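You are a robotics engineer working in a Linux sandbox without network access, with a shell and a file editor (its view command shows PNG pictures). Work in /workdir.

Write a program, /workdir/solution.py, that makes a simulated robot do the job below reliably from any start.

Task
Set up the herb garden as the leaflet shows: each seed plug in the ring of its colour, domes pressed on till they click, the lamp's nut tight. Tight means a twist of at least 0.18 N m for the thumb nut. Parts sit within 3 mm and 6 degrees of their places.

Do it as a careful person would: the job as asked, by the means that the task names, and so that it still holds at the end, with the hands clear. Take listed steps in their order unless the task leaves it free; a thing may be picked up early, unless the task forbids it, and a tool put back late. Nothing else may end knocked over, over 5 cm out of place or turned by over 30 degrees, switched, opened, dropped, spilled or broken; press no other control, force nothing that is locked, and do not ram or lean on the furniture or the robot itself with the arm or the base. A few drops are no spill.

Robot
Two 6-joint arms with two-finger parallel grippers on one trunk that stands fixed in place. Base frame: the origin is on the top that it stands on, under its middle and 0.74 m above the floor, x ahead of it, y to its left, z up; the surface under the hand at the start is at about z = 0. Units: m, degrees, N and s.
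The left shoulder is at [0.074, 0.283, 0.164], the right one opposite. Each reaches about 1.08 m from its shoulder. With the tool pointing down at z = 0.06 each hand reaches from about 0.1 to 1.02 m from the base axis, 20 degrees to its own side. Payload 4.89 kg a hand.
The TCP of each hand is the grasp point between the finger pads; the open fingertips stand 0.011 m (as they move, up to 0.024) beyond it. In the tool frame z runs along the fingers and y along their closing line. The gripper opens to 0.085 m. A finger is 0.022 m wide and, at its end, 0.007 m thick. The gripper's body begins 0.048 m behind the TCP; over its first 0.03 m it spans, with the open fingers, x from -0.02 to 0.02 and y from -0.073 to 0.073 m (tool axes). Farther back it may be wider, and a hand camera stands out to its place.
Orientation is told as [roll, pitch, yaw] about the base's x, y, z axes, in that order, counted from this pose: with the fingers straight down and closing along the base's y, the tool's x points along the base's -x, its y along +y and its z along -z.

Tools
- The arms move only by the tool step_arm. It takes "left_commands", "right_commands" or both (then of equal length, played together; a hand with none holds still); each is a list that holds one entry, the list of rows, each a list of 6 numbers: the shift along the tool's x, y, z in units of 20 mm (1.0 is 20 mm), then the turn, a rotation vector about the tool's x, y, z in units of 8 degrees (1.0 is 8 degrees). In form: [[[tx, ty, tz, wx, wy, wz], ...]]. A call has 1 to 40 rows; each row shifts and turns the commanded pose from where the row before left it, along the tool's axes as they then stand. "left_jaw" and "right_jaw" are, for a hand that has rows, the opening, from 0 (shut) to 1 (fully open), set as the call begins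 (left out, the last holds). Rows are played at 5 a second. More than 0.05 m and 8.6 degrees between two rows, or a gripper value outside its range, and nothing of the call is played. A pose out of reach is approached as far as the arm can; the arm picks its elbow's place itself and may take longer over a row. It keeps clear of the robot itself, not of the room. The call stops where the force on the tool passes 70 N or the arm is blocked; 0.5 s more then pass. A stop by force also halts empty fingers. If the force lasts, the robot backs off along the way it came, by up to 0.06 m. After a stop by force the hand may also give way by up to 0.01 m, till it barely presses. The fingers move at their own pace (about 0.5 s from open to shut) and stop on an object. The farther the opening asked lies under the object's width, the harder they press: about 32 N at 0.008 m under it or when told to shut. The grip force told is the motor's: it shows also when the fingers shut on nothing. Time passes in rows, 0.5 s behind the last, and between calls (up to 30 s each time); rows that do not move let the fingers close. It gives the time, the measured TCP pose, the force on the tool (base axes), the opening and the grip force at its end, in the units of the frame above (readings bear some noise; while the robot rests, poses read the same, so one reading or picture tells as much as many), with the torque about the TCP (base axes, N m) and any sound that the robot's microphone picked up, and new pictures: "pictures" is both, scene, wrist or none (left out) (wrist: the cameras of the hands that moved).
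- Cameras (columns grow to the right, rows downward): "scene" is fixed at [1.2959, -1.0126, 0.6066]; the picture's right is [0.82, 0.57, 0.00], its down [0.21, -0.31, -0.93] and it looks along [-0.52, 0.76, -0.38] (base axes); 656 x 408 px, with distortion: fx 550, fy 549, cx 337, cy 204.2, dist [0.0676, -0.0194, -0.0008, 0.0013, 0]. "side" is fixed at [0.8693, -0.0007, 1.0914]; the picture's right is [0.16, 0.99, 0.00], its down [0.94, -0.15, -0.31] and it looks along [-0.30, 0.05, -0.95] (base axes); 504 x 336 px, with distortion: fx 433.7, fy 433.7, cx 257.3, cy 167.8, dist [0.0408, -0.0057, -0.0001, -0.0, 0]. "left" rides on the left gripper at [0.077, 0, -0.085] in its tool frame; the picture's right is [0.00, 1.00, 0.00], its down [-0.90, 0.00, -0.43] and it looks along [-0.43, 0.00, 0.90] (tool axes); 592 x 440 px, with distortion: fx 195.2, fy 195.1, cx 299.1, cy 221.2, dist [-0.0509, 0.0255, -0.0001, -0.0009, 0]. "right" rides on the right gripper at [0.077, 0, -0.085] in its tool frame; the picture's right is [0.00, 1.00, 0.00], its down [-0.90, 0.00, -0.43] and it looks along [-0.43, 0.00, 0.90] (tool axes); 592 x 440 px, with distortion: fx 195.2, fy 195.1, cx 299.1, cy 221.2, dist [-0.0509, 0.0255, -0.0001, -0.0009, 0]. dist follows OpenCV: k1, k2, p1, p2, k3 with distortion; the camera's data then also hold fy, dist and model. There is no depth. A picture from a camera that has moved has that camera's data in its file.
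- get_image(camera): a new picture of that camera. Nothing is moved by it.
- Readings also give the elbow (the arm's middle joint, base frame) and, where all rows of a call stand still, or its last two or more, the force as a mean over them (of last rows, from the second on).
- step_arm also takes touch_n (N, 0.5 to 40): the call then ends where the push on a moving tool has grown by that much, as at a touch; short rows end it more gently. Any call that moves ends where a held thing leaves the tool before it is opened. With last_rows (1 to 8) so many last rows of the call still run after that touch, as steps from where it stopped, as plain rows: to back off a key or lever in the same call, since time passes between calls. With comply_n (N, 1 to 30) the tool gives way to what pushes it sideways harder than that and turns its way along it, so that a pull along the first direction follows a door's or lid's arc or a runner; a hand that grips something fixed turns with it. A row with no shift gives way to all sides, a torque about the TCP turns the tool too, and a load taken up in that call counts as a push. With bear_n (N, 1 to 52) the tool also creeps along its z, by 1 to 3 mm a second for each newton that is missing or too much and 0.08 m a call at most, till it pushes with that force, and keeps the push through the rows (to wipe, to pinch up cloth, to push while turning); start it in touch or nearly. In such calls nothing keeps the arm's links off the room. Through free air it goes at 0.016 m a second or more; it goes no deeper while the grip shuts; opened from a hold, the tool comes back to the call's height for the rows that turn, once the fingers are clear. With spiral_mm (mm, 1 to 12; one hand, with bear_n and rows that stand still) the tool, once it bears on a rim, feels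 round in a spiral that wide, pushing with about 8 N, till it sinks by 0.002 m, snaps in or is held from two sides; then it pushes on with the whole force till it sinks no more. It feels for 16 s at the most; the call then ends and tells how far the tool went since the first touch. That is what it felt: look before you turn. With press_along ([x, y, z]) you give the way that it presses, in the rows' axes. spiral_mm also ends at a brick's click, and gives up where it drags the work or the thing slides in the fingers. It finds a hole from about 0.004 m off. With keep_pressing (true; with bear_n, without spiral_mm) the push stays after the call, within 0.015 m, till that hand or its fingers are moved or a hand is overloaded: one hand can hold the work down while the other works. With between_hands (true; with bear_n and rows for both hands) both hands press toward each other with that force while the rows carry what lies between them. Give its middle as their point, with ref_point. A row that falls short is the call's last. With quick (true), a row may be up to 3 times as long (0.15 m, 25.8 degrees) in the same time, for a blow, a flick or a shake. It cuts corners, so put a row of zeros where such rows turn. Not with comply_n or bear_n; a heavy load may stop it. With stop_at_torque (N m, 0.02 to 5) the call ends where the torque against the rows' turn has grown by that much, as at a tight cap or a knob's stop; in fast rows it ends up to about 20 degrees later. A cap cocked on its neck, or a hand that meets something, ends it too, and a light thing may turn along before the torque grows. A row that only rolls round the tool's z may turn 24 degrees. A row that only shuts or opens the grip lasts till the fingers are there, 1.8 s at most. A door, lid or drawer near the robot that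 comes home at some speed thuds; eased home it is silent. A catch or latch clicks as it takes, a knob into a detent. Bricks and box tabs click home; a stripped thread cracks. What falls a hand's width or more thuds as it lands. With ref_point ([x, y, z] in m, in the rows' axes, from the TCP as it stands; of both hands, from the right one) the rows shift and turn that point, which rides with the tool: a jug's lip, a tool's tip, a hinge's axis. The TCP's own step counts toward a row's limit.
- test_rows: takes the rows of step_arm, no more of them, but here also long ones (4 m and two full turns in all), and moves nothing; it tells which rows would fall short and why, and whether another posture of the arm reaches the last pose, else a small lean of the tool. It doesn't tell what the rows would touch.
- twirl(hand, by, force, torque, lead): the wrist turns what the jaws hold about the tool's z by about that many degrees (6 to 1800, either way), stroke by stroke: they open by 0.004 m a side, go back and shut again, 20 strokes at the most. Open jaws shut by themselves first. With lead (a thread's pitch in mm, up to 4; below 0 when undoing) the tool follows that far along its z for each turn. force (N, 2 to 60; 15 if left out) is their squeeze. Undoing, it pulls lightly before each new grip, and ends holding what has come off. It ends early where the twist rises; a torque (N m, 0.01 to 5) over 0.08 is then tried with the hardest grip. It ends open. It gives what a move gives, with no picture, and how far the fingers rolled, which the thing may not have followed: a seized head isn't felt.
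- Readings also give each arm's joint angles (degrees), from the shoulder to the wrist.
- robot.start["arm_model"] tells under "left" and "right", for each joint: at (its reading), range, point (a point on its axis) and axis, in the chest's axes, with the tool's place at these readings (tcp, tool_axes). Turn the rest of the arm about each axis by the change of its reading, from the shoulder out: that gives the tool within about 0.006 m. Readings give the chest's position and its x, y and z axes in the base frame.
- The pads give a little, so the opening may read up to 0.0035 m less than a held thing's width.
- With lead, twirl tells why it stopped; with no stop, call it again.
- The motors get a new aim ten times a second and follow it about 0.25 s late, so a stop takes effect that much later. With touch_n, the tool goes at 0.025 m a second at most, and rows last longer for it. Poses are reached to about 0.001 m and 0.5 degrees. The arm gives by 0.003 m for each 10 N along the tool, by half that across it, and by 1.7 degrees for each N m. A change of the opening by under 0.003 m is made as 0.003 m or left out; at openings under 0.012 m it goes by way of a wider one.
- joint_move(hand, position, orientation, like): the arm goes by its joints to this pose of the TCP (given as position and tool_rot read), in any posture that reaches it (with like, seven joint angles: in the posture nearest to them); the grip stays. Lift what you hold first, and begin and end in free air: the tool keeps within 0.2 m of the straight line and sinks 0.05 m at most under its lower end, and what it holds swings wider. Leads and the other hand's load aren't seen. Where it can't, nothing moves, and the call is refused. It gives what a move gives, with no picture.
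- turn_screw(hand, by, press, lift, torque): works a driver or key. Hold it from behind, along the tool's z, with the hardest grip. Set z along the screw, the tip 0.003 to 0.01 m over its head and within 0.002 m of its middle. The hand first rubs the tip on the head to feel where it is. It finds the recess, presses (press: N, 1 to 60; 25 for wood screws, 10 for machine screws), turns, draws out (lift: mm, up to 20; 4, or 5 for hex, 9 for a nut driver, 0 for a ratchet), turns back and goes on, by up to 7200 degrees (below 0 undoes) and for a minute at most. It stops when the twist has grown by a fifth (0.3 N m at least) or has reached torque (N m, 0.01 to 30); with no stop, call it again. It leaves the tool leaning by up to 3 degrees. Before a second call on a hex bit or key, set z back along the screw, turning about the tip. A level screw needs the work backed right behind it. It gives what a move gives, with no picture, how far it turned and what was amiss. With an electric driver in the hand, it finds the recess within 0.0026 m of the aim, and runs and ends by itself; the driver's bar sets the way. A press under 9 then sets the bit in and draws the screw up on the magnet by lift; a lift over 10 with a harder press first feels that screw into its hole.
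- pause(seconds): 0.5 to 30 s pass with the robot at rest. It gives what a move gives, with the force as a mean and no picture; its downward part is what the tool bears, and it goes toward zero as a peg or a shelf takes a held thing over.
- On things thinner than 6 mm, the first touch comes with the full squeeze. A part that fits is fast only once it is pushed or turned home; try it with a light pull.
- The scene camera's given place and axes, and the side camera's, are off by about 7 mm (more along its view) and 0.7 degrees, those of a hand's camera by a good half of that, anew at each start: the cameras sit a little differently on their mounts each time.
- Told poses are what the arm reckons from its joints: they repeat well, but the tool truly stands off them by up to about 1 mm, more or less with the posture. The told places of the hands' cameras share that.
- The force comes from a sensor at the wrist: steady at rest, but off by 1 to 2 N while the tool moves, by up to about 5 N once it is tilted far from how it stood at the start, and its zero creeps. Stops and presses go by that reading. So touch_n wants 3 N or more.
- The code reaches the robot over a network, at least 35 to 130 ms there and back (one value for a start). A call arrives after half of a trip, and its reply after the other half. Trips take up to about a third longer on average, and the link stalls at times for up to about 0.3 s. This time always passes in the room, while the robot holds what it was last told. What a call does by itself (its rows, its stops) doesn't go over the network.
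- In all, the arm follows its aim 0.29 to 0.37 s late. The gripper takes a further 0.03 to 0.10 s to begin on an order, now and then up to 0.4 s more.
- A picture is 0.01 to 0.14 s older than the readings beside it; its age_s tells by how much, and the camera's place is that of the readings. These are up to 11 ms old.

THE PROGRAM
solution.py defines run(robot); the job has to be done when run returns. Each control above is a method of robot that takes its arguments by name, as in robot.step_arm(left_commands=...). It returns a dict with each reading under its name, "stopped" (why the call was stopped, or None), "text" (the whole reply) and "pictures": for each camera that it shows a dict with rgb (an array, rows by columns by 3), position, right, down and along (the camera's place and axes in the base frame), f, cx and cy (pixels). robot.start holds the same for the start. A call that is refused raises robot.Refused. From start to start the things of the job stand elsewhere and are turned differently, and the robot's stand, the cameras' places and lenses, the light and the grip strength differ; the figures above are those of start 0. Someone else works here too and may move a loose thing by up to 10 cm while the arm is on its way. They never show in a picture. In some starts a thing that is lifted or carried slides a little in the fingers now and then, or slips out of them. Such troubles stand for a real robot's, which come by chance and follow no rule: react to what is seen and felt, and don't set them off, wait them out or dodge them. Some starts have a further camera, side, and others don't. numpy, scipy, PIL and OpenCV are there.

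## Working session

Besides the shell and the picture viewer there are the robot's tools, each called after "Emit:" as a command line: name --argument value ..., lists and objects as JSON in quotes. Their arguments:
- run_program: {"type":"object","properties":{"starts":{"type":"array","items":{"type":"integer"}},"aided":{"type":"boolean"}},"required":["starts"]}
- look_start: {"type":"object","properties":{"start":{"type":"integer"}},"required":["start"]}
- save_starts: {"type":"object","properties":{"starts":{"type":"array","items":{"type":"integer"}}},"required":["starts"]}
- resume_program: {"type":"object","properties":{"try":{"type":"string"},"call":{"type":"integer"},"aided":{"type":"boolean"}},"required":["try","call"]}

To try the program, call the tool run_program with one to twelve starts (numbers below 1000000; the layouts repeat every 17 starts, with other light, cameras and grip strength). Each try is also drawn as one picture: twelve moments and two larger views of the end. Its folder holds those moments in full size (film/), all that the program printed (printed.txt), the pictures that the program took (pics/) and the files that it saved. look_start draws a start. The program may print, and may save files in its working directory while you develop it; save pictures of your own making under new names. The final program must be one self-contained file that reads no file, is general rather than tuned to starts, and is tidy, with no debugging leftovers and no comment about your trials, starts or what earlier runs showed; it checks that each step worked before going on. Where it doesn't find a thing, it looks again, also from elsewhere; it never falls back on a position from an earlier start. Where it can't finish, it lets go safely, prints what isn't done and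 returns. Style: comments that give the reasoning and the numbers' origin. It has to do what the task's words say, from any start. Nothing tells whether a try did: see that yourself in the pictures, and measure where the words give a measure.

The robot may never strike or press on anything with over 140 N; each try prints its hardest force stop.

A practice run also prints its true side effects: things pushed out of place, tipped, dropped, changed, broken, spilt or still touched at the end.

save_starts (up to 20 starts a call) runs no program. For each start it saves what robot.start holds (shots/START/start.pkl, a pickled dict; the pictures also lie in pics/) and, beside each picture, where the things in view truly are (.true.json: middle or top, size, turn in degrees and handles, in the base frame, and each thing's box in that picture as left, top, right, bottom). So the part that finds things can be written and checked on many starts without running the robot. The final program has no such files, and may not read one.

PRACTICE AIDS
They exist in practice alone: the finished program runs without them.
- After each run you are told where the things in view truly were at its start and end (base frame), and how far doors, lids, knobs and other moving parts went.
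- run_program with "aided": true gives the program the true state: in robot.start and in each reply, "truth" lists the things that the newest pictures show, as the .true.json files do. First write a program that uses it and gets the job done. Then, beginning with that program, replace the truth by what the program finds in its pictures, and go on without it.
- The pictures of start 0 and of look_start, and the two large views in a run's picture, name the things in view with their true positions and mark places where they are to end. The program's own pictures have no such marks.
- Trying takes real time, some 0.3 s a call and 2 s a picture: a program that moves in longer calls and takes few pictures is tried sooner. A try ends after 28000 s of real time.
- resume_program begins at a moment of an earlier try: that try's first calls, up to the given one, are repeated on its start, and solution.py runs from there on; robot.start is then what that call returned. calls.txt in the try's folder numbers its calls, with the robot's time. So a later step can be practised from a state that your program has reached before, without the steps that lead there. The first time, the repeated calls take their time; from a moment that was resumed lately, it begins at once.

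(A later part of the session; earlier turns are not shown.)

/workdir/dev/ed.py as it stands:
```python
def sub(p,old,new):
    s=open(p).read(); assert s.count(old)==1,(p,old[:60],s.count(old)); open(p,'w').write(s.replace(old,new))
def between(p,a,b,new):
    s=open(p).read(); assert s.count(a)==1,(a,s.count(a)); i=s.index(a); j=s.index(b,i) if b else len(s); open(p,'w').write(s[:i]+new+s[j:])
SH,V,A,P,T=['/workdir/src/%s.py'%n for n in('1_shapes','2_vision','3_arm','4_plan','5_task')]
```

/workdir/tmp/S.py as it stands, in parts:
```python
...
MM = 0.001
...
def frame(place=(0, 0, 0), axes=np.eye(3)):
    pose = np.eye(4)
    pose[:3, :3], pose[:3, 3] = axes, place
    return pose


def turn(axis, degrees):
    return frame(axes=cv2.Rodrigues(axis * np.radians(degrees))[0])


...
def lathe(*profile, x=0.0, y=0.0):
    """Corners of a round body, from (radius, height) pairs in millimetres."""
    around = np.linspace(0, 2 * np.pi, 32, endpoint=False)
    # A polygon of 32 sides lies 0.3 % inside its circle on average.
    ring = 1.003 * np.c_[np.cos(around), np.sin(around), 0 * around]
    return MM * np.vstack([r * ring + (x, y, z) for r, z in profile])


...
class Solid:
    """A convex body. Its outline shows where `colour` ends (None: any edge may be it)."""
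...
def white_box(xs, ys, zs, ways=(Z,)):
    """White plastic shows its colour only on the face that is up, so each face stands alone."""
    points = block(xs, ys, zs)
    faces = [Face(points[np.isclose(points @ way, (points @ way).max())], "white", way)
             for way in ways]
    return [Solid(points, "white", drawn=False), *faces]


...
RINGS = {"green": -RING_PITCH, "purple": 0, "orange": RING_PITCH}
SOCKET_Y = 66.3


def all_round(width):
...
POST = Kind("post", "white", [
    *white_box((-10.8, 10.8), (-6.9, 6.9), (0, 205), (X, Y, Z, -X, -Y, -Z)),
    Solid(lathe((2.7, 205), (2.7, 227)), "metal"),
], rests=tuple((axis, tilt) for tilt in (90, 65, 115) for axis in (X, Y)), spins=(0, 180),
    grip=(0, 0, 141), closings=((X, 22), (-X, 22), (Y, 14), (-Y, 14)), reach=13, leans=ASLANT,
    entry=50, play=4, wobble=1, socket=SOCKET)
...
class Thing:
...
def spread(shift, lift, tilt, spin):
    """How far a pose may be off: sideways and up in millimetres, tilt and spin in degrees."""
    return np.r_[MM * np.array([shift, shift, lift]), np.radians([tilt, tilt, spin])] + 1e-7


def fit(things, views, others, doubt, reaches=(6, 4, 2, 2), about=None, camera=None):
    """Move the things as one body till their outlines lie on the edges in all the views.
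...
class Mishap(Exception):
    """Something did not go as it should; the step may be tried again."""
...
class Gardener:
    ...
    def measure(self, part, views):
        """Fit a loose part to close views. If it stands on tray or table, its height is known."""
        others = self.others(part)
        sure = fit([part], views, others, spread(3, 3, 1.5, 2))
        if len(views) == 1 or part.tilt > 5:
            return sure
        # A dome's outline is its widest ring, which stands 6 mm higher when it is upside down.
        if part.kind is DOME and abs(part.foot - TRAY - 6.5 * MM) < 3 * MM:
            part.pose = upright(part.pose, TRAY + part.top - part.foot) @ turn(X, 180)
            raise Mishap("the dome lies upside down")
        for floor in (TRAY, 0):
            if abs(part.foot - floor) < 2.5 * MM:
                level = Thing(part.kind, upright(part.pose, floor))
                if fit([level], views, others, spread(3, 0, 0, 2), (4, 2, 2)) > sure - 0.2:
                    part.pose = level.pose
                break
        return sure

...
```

View /workdir/tmp/a.png

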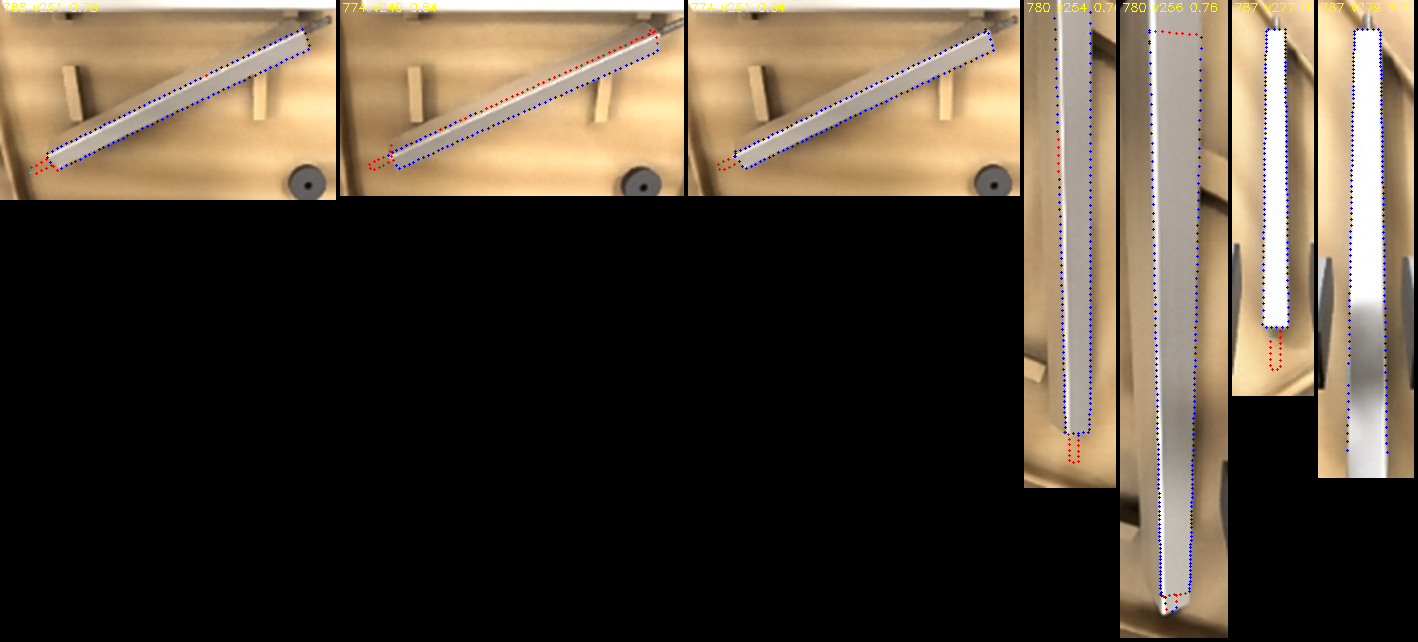

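```bash
cd /workdir/dev && python3 - <<'E'
from ed import *
sub(T,'''        sure = fit([part], views, others, spread(3, 3, 1.5, 2))
        if len(views) == 1 or part.tilt > 5:
''','''        sure = fit([part], views, others, spread(3, 3, 1.5, 2))
        # Only the thin stud tells the post's ends apart. It is a fifth of the outline's score.
        if part.kind is POST:
            about = Thing(POST, part.pose @ frame(POST_LENGTH * MM * Z) @ turn(X, 180))
            if fit([about], views, others, spread(3, 3, 1.5, 2)) > sure + 0.12:
                part.pose, part.missed = about.pose, ()
                raise Mishap("the post lies the other way round")
        if len(views) == 1 or part.tilt > 5:
''')
sub(SH,'''SOCKET_Y = 66.3
''','''SOCKET_Y = 66.3
POST_LENGTH = 205       # without its stud
''')
sub(SH,'''    *white_box((-10.8, 10.8), (-6.9, 6.9), (0, 205), (X, Y, Z, -X, -Y, -Z)),
    Solid(lathe((2.7, 205), (2.7, 227)), "metal"),
''','''    *white_box((-10.8, 10.8), (-6.9, 6.9), (0, POST_LENGTH), (X, Y, Z, -X, -Y, -Z)),
    Solid(lathe((2.7, POST_LENGTH), (2.7, POST_LENGTH + 22)), "metal"),
''')
E
python3 fs.py 028_start1048 187 236 | cut -c1-190
```

```text
     fit[278] sits v[187] 1.00 orange plug (455.5 -163.1 47.2) yaw -34.1 tilt 0.1 moved [0.9, -1.0, -0.0] err [-0.5, -0.2, -0.8] true yaw 65 tilt 0
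#188 t467 l r34  p[349.6,449.6,380.1] [0.1,-0.2,0.0] F[0.2,0.1,-0.4] w45.2 g0  
#189 t473 r r26 jaw=0.682 p[689.1,-439.3,120.6] [-0.4,-0.1,-14.2] F[-0.1,0.4,0.1] w58.4 g0  
     fit[282] measure v[190] 1.00 dome (614.6 -419.3 5.4) yaw 0.7 tilt 0.1 moved [0.3, 0.9, 0.1] err [-0.4, 0.7, 0.2] true yaw 88 tilt 0
#191 t476 r r8  p[614.2,-419.1,69.2] [0.0,0.0,-14.2] F[-0.4,0.4,0.1] w58.4 g0  
     fit[286] measure v[190, 192] 0.71 dome (614.5 -420.2 4.4) yaw 0.8 tilt 1.5 moved [-0.1, -0.4, -1.0] err [-0.5, 0.3, -0.8] true yaw 88 tilt 0
     fit[287] measure v[190, 192] 0.64 dome (614.5 -419.5 5.0) yaw 0.8 tilt 0.0 moved [-0.0, 0.7, -0.0] err [-0.5, 0.5, -0.2] true yaw 88 tilt 0
#193 t477 r r3  p[614.6,-419.7,68.3] [0.0,0.0,-14.2] F[-0.1,-0.3,0.2] w58.4 g0  
#194 t481 r r13 touch_n=4 p[614.5,-419.6,38.2] [0.0,0.0,-14.2] F[0.4,-0.3,0.2] w58.4 g0  
#195 t482 r r4 jaw=0.0 p[614.5,-419.6,38.3] [0.0,0.0,-14.2] F[0.5,-0.1,0.2] w47.2 g36  
#196 t488 r r21  p[674.9,-78.4,176.5] [-0.1,0.0,10.6] F[0.0,-0.2,-0.4] w47.2 g35  
     fit[288] trial v[197] 0.67 dome (674.4 -78.8 142.5) yaw 25.6 tilt 0.2 moved [-0.5, -0.3, -0.7] err [-0.6, 0.3, -0.6] true yaw 113 tilt 0
     fit[299] trial v[197] 0.81 dome (672.0 -79.3 143.0) yaw 25.7 tilt 8.1 moved [-0.1, -0.3, -0.4] err [-0.5, 0.2, -0.3] true yaw 113 tilt 0
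     fit[380] follow_garden v[197] 0.79 tank (523.1 -120.9 0.0) yaw -153.9 tilt 0.0 moved [-2.2, 1.7, 0.0] err [-0.9, 0.9, -0.5] true yaw -154 tilt 0
     fit[381] seat v[197] 1.00 basket (597.8 -91.5 43.6) yaw 26.1 tilt 0.0 moved [0.6, -0.4, -0.0] err [-0.2, 0.5, -0.4] true yaw 116 tilt 0
#198 t491 r r7  p[595.5,-91.7,157.6] [-0.1,-8.0,11.1] F[-0.1,0.0,-0.1] w47.2 g36  
     fit[382] trial v[199] 0.93 dome (597.2 -91.9 124.0) yaw 26.1 tilt 0.4 moved [0.0, -0.1, -0.1] err [-0.7, -0.8, -1.2] true yaw 113 tilt 8
     fit[383] follow_garden v[199] 0.80 tank (523.4 -121.7 0.0) yaw -154.0 tilt 0.0 moved [0.4, -0.8, 0.0] err [-0.6, 0.1, -0.5] true yaw -154 tilt 0
     fit[384] seat v[197, 199] 0.65 basket (597.8 -91.6 43.6) yaw 25.9 tilt 0.0 moved [0.2, 0.4, 0.0] err [-0.2, 0.4, -0.4] true yaw 116 tilt 0
#200 t493 r r3  p[595.5,-91.8,157.6] [-0.1,-8.0,11.1] F[0.1,0.1,-0.2] w47.2 g36  
#201 t496 r r13 touch_n=4 p[596.2,-91.1,139.4] [0.1,-8.3,11.1] F[0.1,0.3,0.9] w47.2 g35 stopped in row 10 (right hand): the force on the tool change 
#202 t497 r r3 bear_n=5.8 p[596.2,-91.1,139.3] [0.1,-8.3,11.1] F[-0.4,0.1,5.0] w47.2 g35  
#203 t499 r r5 touch_n=7 p[596.0,-91.2,154.2] [0.1,-8.4,11.1] F[-0.2,0.0,-0.9] w47.2 g35  
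#204 t502 r r10  p[667.8,-116.8,175.9] [0.0,-8.2,-19.2] F[-0.2,-0.3,-0.4] w47.2 g36  
     fit[385] trial v[205] 0.79 dome (669.2 -117.9 142.3) yaw -4.2 tilt 0.3 moved [-0.0, -0.1, 0.0] err [-0.7, 0.1, -0.9] true yaw 83 tilt 8
     fit[477] follow_garden v[205] 0.78 tank (523.4 -120.5 0.0) yaw -154.0 tilt 0.0 moved [-0.0, 1.1, -0.0] err [-0.6, 1.3, -0.5] true yaw -154 tilt 0
     fit[478] seat v[205] 1.00 basket (598.0 -91.2 43.6) yaw 26.0 tilt 0.0 moved [0.4, -0.4, -0.0] err [0.0, 0.8, -0.4] true yaw 117 tilt 0
#206 t506 r r7  p[596.3,-90.2,157.3] [0.0,-8.2,-19.1] F[0.4,-0.2,-0.1] w47.2 g35  
     fit[479] trial v[207] 0.97 dome (597.7 -91.4 123.6) yaw -4.1 tilt 0.5 moved [0.0, -0.0, -0.0] err [-1.1, -0.4, -0.5] true yaw 83 tilt 8
     fit[480] follow_garden v[207] 0.81 tank (523.2 -121.5 0.0) yaw -154.1 tilt 0.0 moved [-0.3, -0.9, 0.0] err [-0.9, 0.3, -0.5] true yaw -154 tilt 0
     fit[481] seat v[205, 207] 0.63 basket (598.0 -91.3 43.6) yaw 26.0 tilt 0.0 moved [0.6, 0.5, -0.0] err [-0.0, 0.7, -0.4] true yaw 117 tilt 0
#208 t508 r r3  p[596.3,-90.3,157.3] [0.0,-8.2,-19.1] F[0.6,-0.1,-0.1] w47.2 g35  
#209 t509 r r3  p[596.2,-90.3,157.3] [0.1,-8.9,-19.2] F[0.3,0.1,-0.1] w47.2 g36  
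#210 t511 r r13 touch_n=4 p[596.3,-90.2,139.1] [0.1,-8.9,-19.2] F[1.1,0.0,0.6] w47.2 g36 stopped in row 10 (right hand): the force on the tool change 
#211 t513 r r3 bear_n=5.9 p[596.4,-90.2,139.0] [0.1,-8.8,-19.1] F[-0.1,-0.6,6.7] w47.2 g35  
#212 t515 r r5 touch_n=7 p[596.4,-90.1,155.1] [0.1,-8.9,-19.2] F[0.0,0.0,-0.6] w47.2 g36  
#213 t517 r r7  p[667.3,-116.0,175.3] [0.3,-8.5,-19.2] F[-0.5,-0.5,-0.4] w47.2 g35  
     fit[482] trial v[214] 0.78 dome (668.9 -117.1 141.6) yaw -4.2 tilt 0.3 moved [-0.0, -0.1, 0.0] err [-1.0, -0.2, -0.5] true yaw 83 tilt 8
     fit[488] trial v[214] 0.79 dome (669.4 -117.3 141.5) yaw -4.2 tilt 1.6 moved [-0.1, -0.1, -0.2] err [-1.1, -0.2, -0.7] true yaw 83 tilt 8
     fit[574] follow_garden v[214] 0.78 tank (523.1 -120.5 0.0) yaw -153.9 tilt 0.0 moved [-0.0, 1.0, -0.0] err [-0.9, 1.3, -0.5] true yaw -154 tilt 0
     fit[575] seat v[214] 0.99 basket (597.7 -91.1 43.6) yaw 26.0 tilt 0.0 moved [0.4, -0.4, -0.0] err [-0.3, 0.9, -0.4] true yaw 117 tilt 0
#215 t521 r r7  p[595.2,-90.0,157.5] [0.3,-8.5,-19.2] F[0.2,-0.4,-0.3] w47.2 g36  
     fit[576] trial v[216] 1.00 dome (596.8 -91.1 123.8) yaw -4.2 tilt 0.5 moved [0.0, 0.0, -0.0] err [-1.1, -0.2, -0.3] true yaw 83 tilt 8
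     fit[577] follow_garden v[216] 0.81 tank (523.3 -121.5 0.0) yaw -154.1 tilt 0.0 moved [0.2, -1.0, 0.0] err [-0.7, 0.3, -0.5] true yaw -154 tilt 0
     fit[578] seat v[214, 216] 0.60 basket (597.7 -91.2 43.6) yaw 25.9 tilt 0.0 moved [0.1, 0.7, 0.0] err [-0.3, 0.8, -0.4] true yaw 117 tilt 0
#217 t523 r r3  p[595.8,-90.9,157.1] [0.0,-8.9,-19.1] F[0.7,0.0,-0.4] w47.2 g36  
#218 t526 r r13 touch_n=4 p[596.2,-90.9,139.1] [0.0,-8.9,-19.1] F[0.3,-0.1,0.6] w47.2 g35 stopped in row 10 (right hand): the force on the tool change 
#219 t527 r r3 bear_n=5.6 p[596.3,-90.9,139.1] [0.1,-8.8,-19.1] F[-0.4,-0.7,6.7] w47.2 g36  
#220 t529 r r5 touch_n=7 p[595.7,-91.1,154.6] [0.0,-8.9,-19.1] F[0.3,0.4,-0.6] w47.2 g35  
#221 t531 r r7  p[667.3,-115.7,175.0] [0.3,-9.0,-19.1] F[0.4,0.2,0.2] w47.2 g36  
     fit[579] trial v[222] 0.78 dome (669.1 -116.9 141.3) yaw -4.1 tilt 0.1 moved [0.0, -0.0, 0.0] err [-0.9, 0.1, -0.8] true yaw 83 tilt 9
     fit[638] trial v[222] 0.79 dome (669.9 -117.2 140.5) yaw -4.1 tilt 0.4 moved [0.6, -0.3, 2.1] err [-0.2, -0.2, -1.7] true yaw 83 tilt 9
     fit[671] follow_garden v[222] 0.78 tank (523.1 -120.6 0.0) yaw -153.9 tilt 0.0 moved [-0.2, 0.8, -0.0] err [-0.9, 1.2, -0.5] true yaw -154 tilt 0
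     fit[672] seat v[222] 0.98 basket (597.6 -91.1 43.6) yaw 26.1 tilt 0.0 moved [0.4, -0.4, -0.0] err [-0.3, 0.9, -0.4] true yaw 117 tilt 0
#223 t535 r r7  p[594.7,-89.9,156.9] [0.3,-9.0,-19.1] F[-0.2,0.0,0.2] w47.2 g35  
     fit[673] trial v[224] 0.97 dome (596.5 -91.1 123.2) yaw -4.1 tilt 0.3 moved [0.0, 0.0, -0.0] err [-0.4, -0.1, -0.9] true yaw 83 tilt 9
     fit[674] follow_garden v[224] 0.82 tank (523.1 -121.5 0.0) yaw -154.1 tilt 0.0 moved [-0.1, -0.9, 0.0] err [-1.0, 0.3, -0.5] true yaw -154 tilt 0
     fit[675] seat v[222, 224] 0.63 basket (597.6 -91.3 43.6) yaw 25.9 tilt 0.0 moved [0.3, 0.6, 0.0] err [-0.4, 0.7, -0.4] true yaw 117 tilt 0
#225 t537 r r3  p[594.7,-89.9,157.0] [0.3,-9.0,-19.1] F[0.1,-0.1,0.3] w47.2 g35  
#226 t538 r r3  p[595.3,-88.5,157.0] [0.3,-9.0,-19.1] F[0.6,-0.3,0.2] w47.2 g36  
#227 t541 r r13 touch_n=4 p[595.1,-88.5,136.9] [0.3,-9.0,-19.1] F[0.4,-0.4,0.1] w47.2 g35 stopped in row 11 (right hand): the force on the tool change 
#228 t542 r r3 bear_n=6.2 p[595.2,-88.3,134.3] [0.3,-8.9,-19.1] F[-0.5,-0.7,7.7] w47.2 g35  
#229 t543 r r4 touch_n=4 p[595.2,-88.4,134.6] [0.3,-9.0,-19.1] F[0.6,-0.3,2.5] w47.2 g35 stopped in row 1 (right hand): the force on the tool changed 
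#230 t544 r r3 bear_n=6.2 p[595.2,-88.4,134.0] [0.3,-8.9,-19.1] F[-0.3,-0.6,5.2] w47.2 g35  
#231 t546 r r3 bear_n=12.2 p[595.3,-88.5,133.5] [0.3,-8.9,-19.1] F[-0.1,-0.9,10.9] w47.2 g35  
#232 t547 r r3 bear_n=22.2 p[596.7,-88.9,130.6] [0.5,-9.2,-19.3] F[1.4,-4.0,18.3] w47.6 g36  ['heard: snap']
#233 t550 r r3 jaw=0.678 p[596.4,-88.8,130.6] [0.5,-9.1,-19.3] F[-0.1,-0.3,-0.3] w58.0 g0  
#234 t552 r r7 jaw=0.682 p[597.1,-91.3,174.2] [0.3,-0.1,-19.3] F[0.2,0.7,0.0] w58.0 g0  
     fit[676] sits v[235] 0.90 dome (598.5 -90.3 97.6) yaw -4.1 tilt 0.0 moved [0.9, 1.0, -0.0] err [-0.5, -0.3, -0.5] true yaw 85 tilt 0
#236 t562 r r15 jaw=0.682 p[694.1,-334.9,121.3] [0.0,-0.3,-2.8] F[0.1,-0.3,0.2] w58.0 g0  
```

```bash
cd /workdir/dev && python3 fs.py 028_start1060 276 314 | cut -c1-190
```

```text
#276 t654 l r30 jaw=0.459 p[689.3,372.8,118.1] [-0.1,0.2,13.5] F[0.3,1.7,0.6] w40.8 g0  
     fit[1115] measure v[277] 1.00 nut (612.9 354.1 5.1) yaw -1.2 tilt 0.0 moved [0.9, -1.1, -0.1] err [0.9, 0.1, 0.1] true yaw 90 tilt 0
#278 t656 l r9  p[613.5,354.4,52.0] [-0.1,0.1,13.5] F[0.0,1.5,-0.1] w40.8 g0  
     fit[1117] measure v[277, 279] 0.93 nut (612.9 354.4 5.4) yaw -1.1 tilt 0.3 moved [-0.0, 0.2, 0.3] err [0.9, 0.3, 0.4] true yaw 90 tilt 0
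     fit[1118] measure v[277, 279] 0.93 nut (613.0 354.3 5.0) yaw -1.2 tilt 0.0 moved [0.2, -0.0, 0.0] err [1.0, 0.3, 0.0] true yaw 90 tilt 0
#280 t658 l r3  p[613.5,354.4,52.1] [-0.1,0.2,13.5] F[0.1,1.6,-0.1] w40.8 g0  
#281 t660 l r8 touch_n=4 p[613.1,354.8,32.5] [-0.1,0.2,13.5] F[-0.1,1.4,0.3] w40.8 g0  
#282 t662 l r4 jaw=0.0 p[613.1,354.7,32.5] [-0.1,0.2,13.5] F[0.0,1.8,0.4] w28.0 g31  
#283 t669 l r32  p[593.6,-170.1,303.7] [-0.3,0.2,-47.2] F[0.9,1.6,-0.6] w28.0 g31  
     fit[1119] trial v[284] 1.00 nut (594.1 -170.7 278.0) yaw -62.2 tilt 0.3 moved [0.7, -0.6, 1.8] err [1.1, -1.7, -1.0] true yaw 28 tilt 0
     fit[1120] follow_garden v[284] 0.73 tank (512.0 -57.1 0.0) yaw -152.0 tilt 0.0 moved [0.1, -0.1, -0.0] err [-0.7, -1.1, -0.5] true yaw -152 tilt 0
     fit[1121] seat v[284] 0.95 lamp (542.5 -113.8 214.0) yaw -152.2 tilt 4.1 moved [-0.2, 0.1, -0.5] err [-0.4, -0.7, -0.8] true yaw -152 tilt 4
#285 t672 l r7  p[541.1,-112.0,283.5] [-0.3,0.1,-47.2] F[0.7,1.6,-0.4] w28.0 g31  
     fit[1122] trial v[286] 0.94 nut (541.7 -112.7 257.9) yaw -62.2 tilt 0.4 moved [0.1, 0.0, 0.1] err [0.7, -1.6, -0.1] true yaw 28 tilt 0
     fit[1123] follow_garden v[286] 0.77 tank (512.3 -55.9 0.0) yaw -152.2 tilt 0.0 moved [0.2, 1.2, -0.0] err [-0.4, 0.1, -0.5] true yaw -152 tilt 0
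     fit[1124] seat v[284, 286] 0.91 lamp (542.6 -113.5 214.0) yaw -152.2 tilt 4.6 moved [-0.3, -0.6, -0.7] err [-0.4, -0.3, -1.1] true yaw -152 tilt 4
#287 t674 l r3  p[541.1,-112.0,283.5] [-0.3,0.1,-47.2] F[0.9,1.5,-0.5] w28.0 g31  
#288 t675 l r10 touch_n=4 p[541.3,-112.1,275.7] [-0.3,0.1,-47.2] F[1.1,0.7,0.3] w28.0 g31 stopped in row 6 (left hand): the force on the tool changed  
#289 t677 l r3 bear_n=5.5 p[541.0,-112.0,275.4] [-0.3,-0.1,-47.2] F[1.8,-0.2,5.6] w28.0 g31  
#290 t678 l r3 touch_n=7 p[541.1,-112.2,280.0] [-0.3,0.1,-47.2] F[0.6,0.5,-0.7] w28.0 g31  
#291 t680 l r7  p[593.6,-168.0,302.0] [0.2,0.6,-47.2] F[0.7,1.6,-0.3] w28.0 g30  
     fit[1125] trial v[292] 1.00 nut (594.2 -168.3 276.4) yaw -62.2 tilt 0.4 moved [0.0, 0.0, 0.0] err [0.3, -1.4, -0.6] true yaw 28 tilt 0
     fit[1126] follow_garden v[292] 0.71 tank (511.7 -57.1 0.0) yaw -152.1 tilt 0.0 moved [-0.5, -1.1, -0.0] err [-0.9, -1.1, -0.5] true yaw -152 tilt 0
     fit[1127] seat v[292] 0.95 lamp (542.0 -114.0 214.0) yaw -152.2 tilt 4.0 moved [-0.4, -0.1, -0.4] err [0.1, -0.8, -0.8] true yaw -152 tilt 4
#293 t683 l r7  p[540.3,-112.3,283.2] [0.2,0.5,-47.2] F[0.5,1.8,0.1] w28.0 g31  
     fit[1128] trial v[294] 0.95 nut (541.0 -112.6 257.6) yaw -62.2 tilt 0.3 moved [0.0, 0.0, -0.0] err [1.0, -0.7, -0.4] true yaw 28 tilt 0
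     fit[1129] follow_garden v[294] 0.75 tank (511.7 -55.9 0.0) yaw -152.2 tilt 0.0 moved [-0.1, 1.2, -0.0] err [-1.0, 0.1, -0.5] true yaw -152 tilt 0
     fit[1130] seat v[292, 294] 0.94 lamp (542.1 -113.6 214.0) yaw -152.2 tilt 4.8 moved [-0.3, -0.7, -0.8] err [0.1, -0.3, -1.2] true yaw -152 tilt 4
#295 t685 l r3  p[540.3,-112.4,283.2] [0.2,0.5,-47.2] F[0.7,1.4,-0.2] w28.0 g31  
#296 t686 l r11 touch_n=4 p[541.3,-112.3,275.5] [0.2,0.5,-47.2] F[0.5,1.2,0.4] w28.0 g30 stopped in row 6 (left hand): the force on the tool changed  
#297 t688 l r3 bear_n=5.8 p[540.8,-112.0,275.4] [0.2,0.3,-47.2] F[1.1,0.2,5.0] w28.0 g31  
#298 t689 l r3 touch_n=7 p[540.3,-111.6,280.3] [0.2,0.6,-47.2] F[0.7,1.5,-0.8] w28.0 g30  
#299 t691 l r7  p[593.2,-168.8,301.6] [0.2,0.6,-47.2] F[0.1,1.8,-0.8] w28.0 g30  
     fit[1131] trial v[300] 1.00 nut (593.9 -169.1 276.0) yaw -62.2 tilt 0.3 moved [-0.0, -0.0, 0.0] err [0.9, -1.2, -1.0] true yaw 28 tilt 0
     fit[1132] follow_garden v[300] 0.71 tank (511.9 -57.1 0.0) yaw -152.1 tilt 0.0 moved [0.2, -1.2, -0.0] err [-0.8, -1.1, -0.5] true yaw -152 tilt 0
     fit[1133] seat v[300] 0.94 lamp (542.3 -114.0 214.0) yaw -152.1 tilt 4.2 moved [-0.4, 0.0, -0.5] err [0.3, -0.8, -0.9] true yaw -152 tilt 4
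#301 t694 l r7  p[540.7,-112.8,283.9] [0.2,0.5,-47.2] F[0.5,2.0,0.0] w28.0 g31  
     fit[1134] trial v[302] 1.00 nut (541.4 -113.1 258.3) yaw -62.2 tilt 0.3 moved [0.0, 0.0, -0.0] err [1.4, -1.2, -0.7] true yaw 28 tilt 0
     fit[1135] follow_garden v[302] 0.76 tank (511.8 -56.1 0.0) yaw -152.2 tilt 0.0 moved [-0.2, 1.0, -0.0] err [-1.0, -0.2, -0.5] true yaw -152 tilt 0
     fit[1136] seat v[300, 302] 0.94 lamp (542.3 -113.7 214.0) yaw -152.2 tilt 4.7 moved [-0.2, -0.6, -0.7] err [0.3, -0.4, -1.1] true yaw -152 tilt 4
#303 t696 l r3  p[541.4,-113.6,283.7] [0.2,0.5,-47.2] F[-0.1,1.9,-0.3] w28.0 g30  
#304 t698 l r11 touch_n=4 p[541.4,-113.9,268.8] [0.1,0.3,-47.2] F[1.3,1.0,0.2] w28.0 g31 stopped in row 9 (left hand): the force on the tool changed  
#305 t700 l r3 bear_n=5.7 p[541.3,-113.8,268.7] [0.2,0.2,-47.2] F[1.3,1.1,5.9] w28.0 g31  
#306 t764 twirl l r0 by=1800 force=15 lead=1.0 torque=0.252 p[542.7,-117.5,267.2] [-0.4,-0.1,173.3] F[0.5,1.7,-0.9] w41.9 g0  ['fingers rolled: 1040.0']
#307 t826 twirl l r0 by=1800 force=15 lead=1.0 torque=0.252 p[545.3,-117.6,264.5] [-1.3,0.2,173.6] F[0.3,1.8,-0.8] w43.2 g0  ['fingers rolled: 900.0']
#308 t860 twirl l r0 by=1800 force=15 lead=1.0 torque=0.252 p[543.6,-117.7,263.6] [1.1,-0.1,-8.2] F[0.3,1.7,-1.0] w41.9 g0 the twist at the wrist rose to the torque asked for ['fingers rolle
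#309 t862 l r6  p[541.2,-112.6,303.8] [-0.1,0.1,-8.2] F[0.4,1.3,0.0] w41.9 g0  
#310 t864 l r4 jaw=0.0 p[541.2,-112.7,303.7] [-0.1,0.1,-8.2] F[0.6,1.2,0.0] w0.0 g24  
#311 t867 l r15 touch_n=4 p[541.5,-112.9,278.4] [-0.1,0.1,-8.2] F[0.6,1.9,0.8] w0.0 g24 stopped in row 14 (left hand): the force on the tool changed 
#312 t868 l r3 bear_n=3.0 p[541.6,-112.9,278.4] [-0.1,0.1,-8.2] F[0.7,1.7,2.6] w0.0 g25  
#313 t870 l r5 jaw=0.471 p[541.6,-112.6,302.6] [-0.1,0.1,-8.2] F[0.7,1.5,-0.8] w40.0 g0  
     fit[1137] sits v[314] 0.98 nut (542.5 -113.5 238.0) yaw -62.2 tilt 0.0 moved [1.0, -0.8, -0.0] err [0.5, 0.5, 0.0] true yaw 4 tilt 1
```

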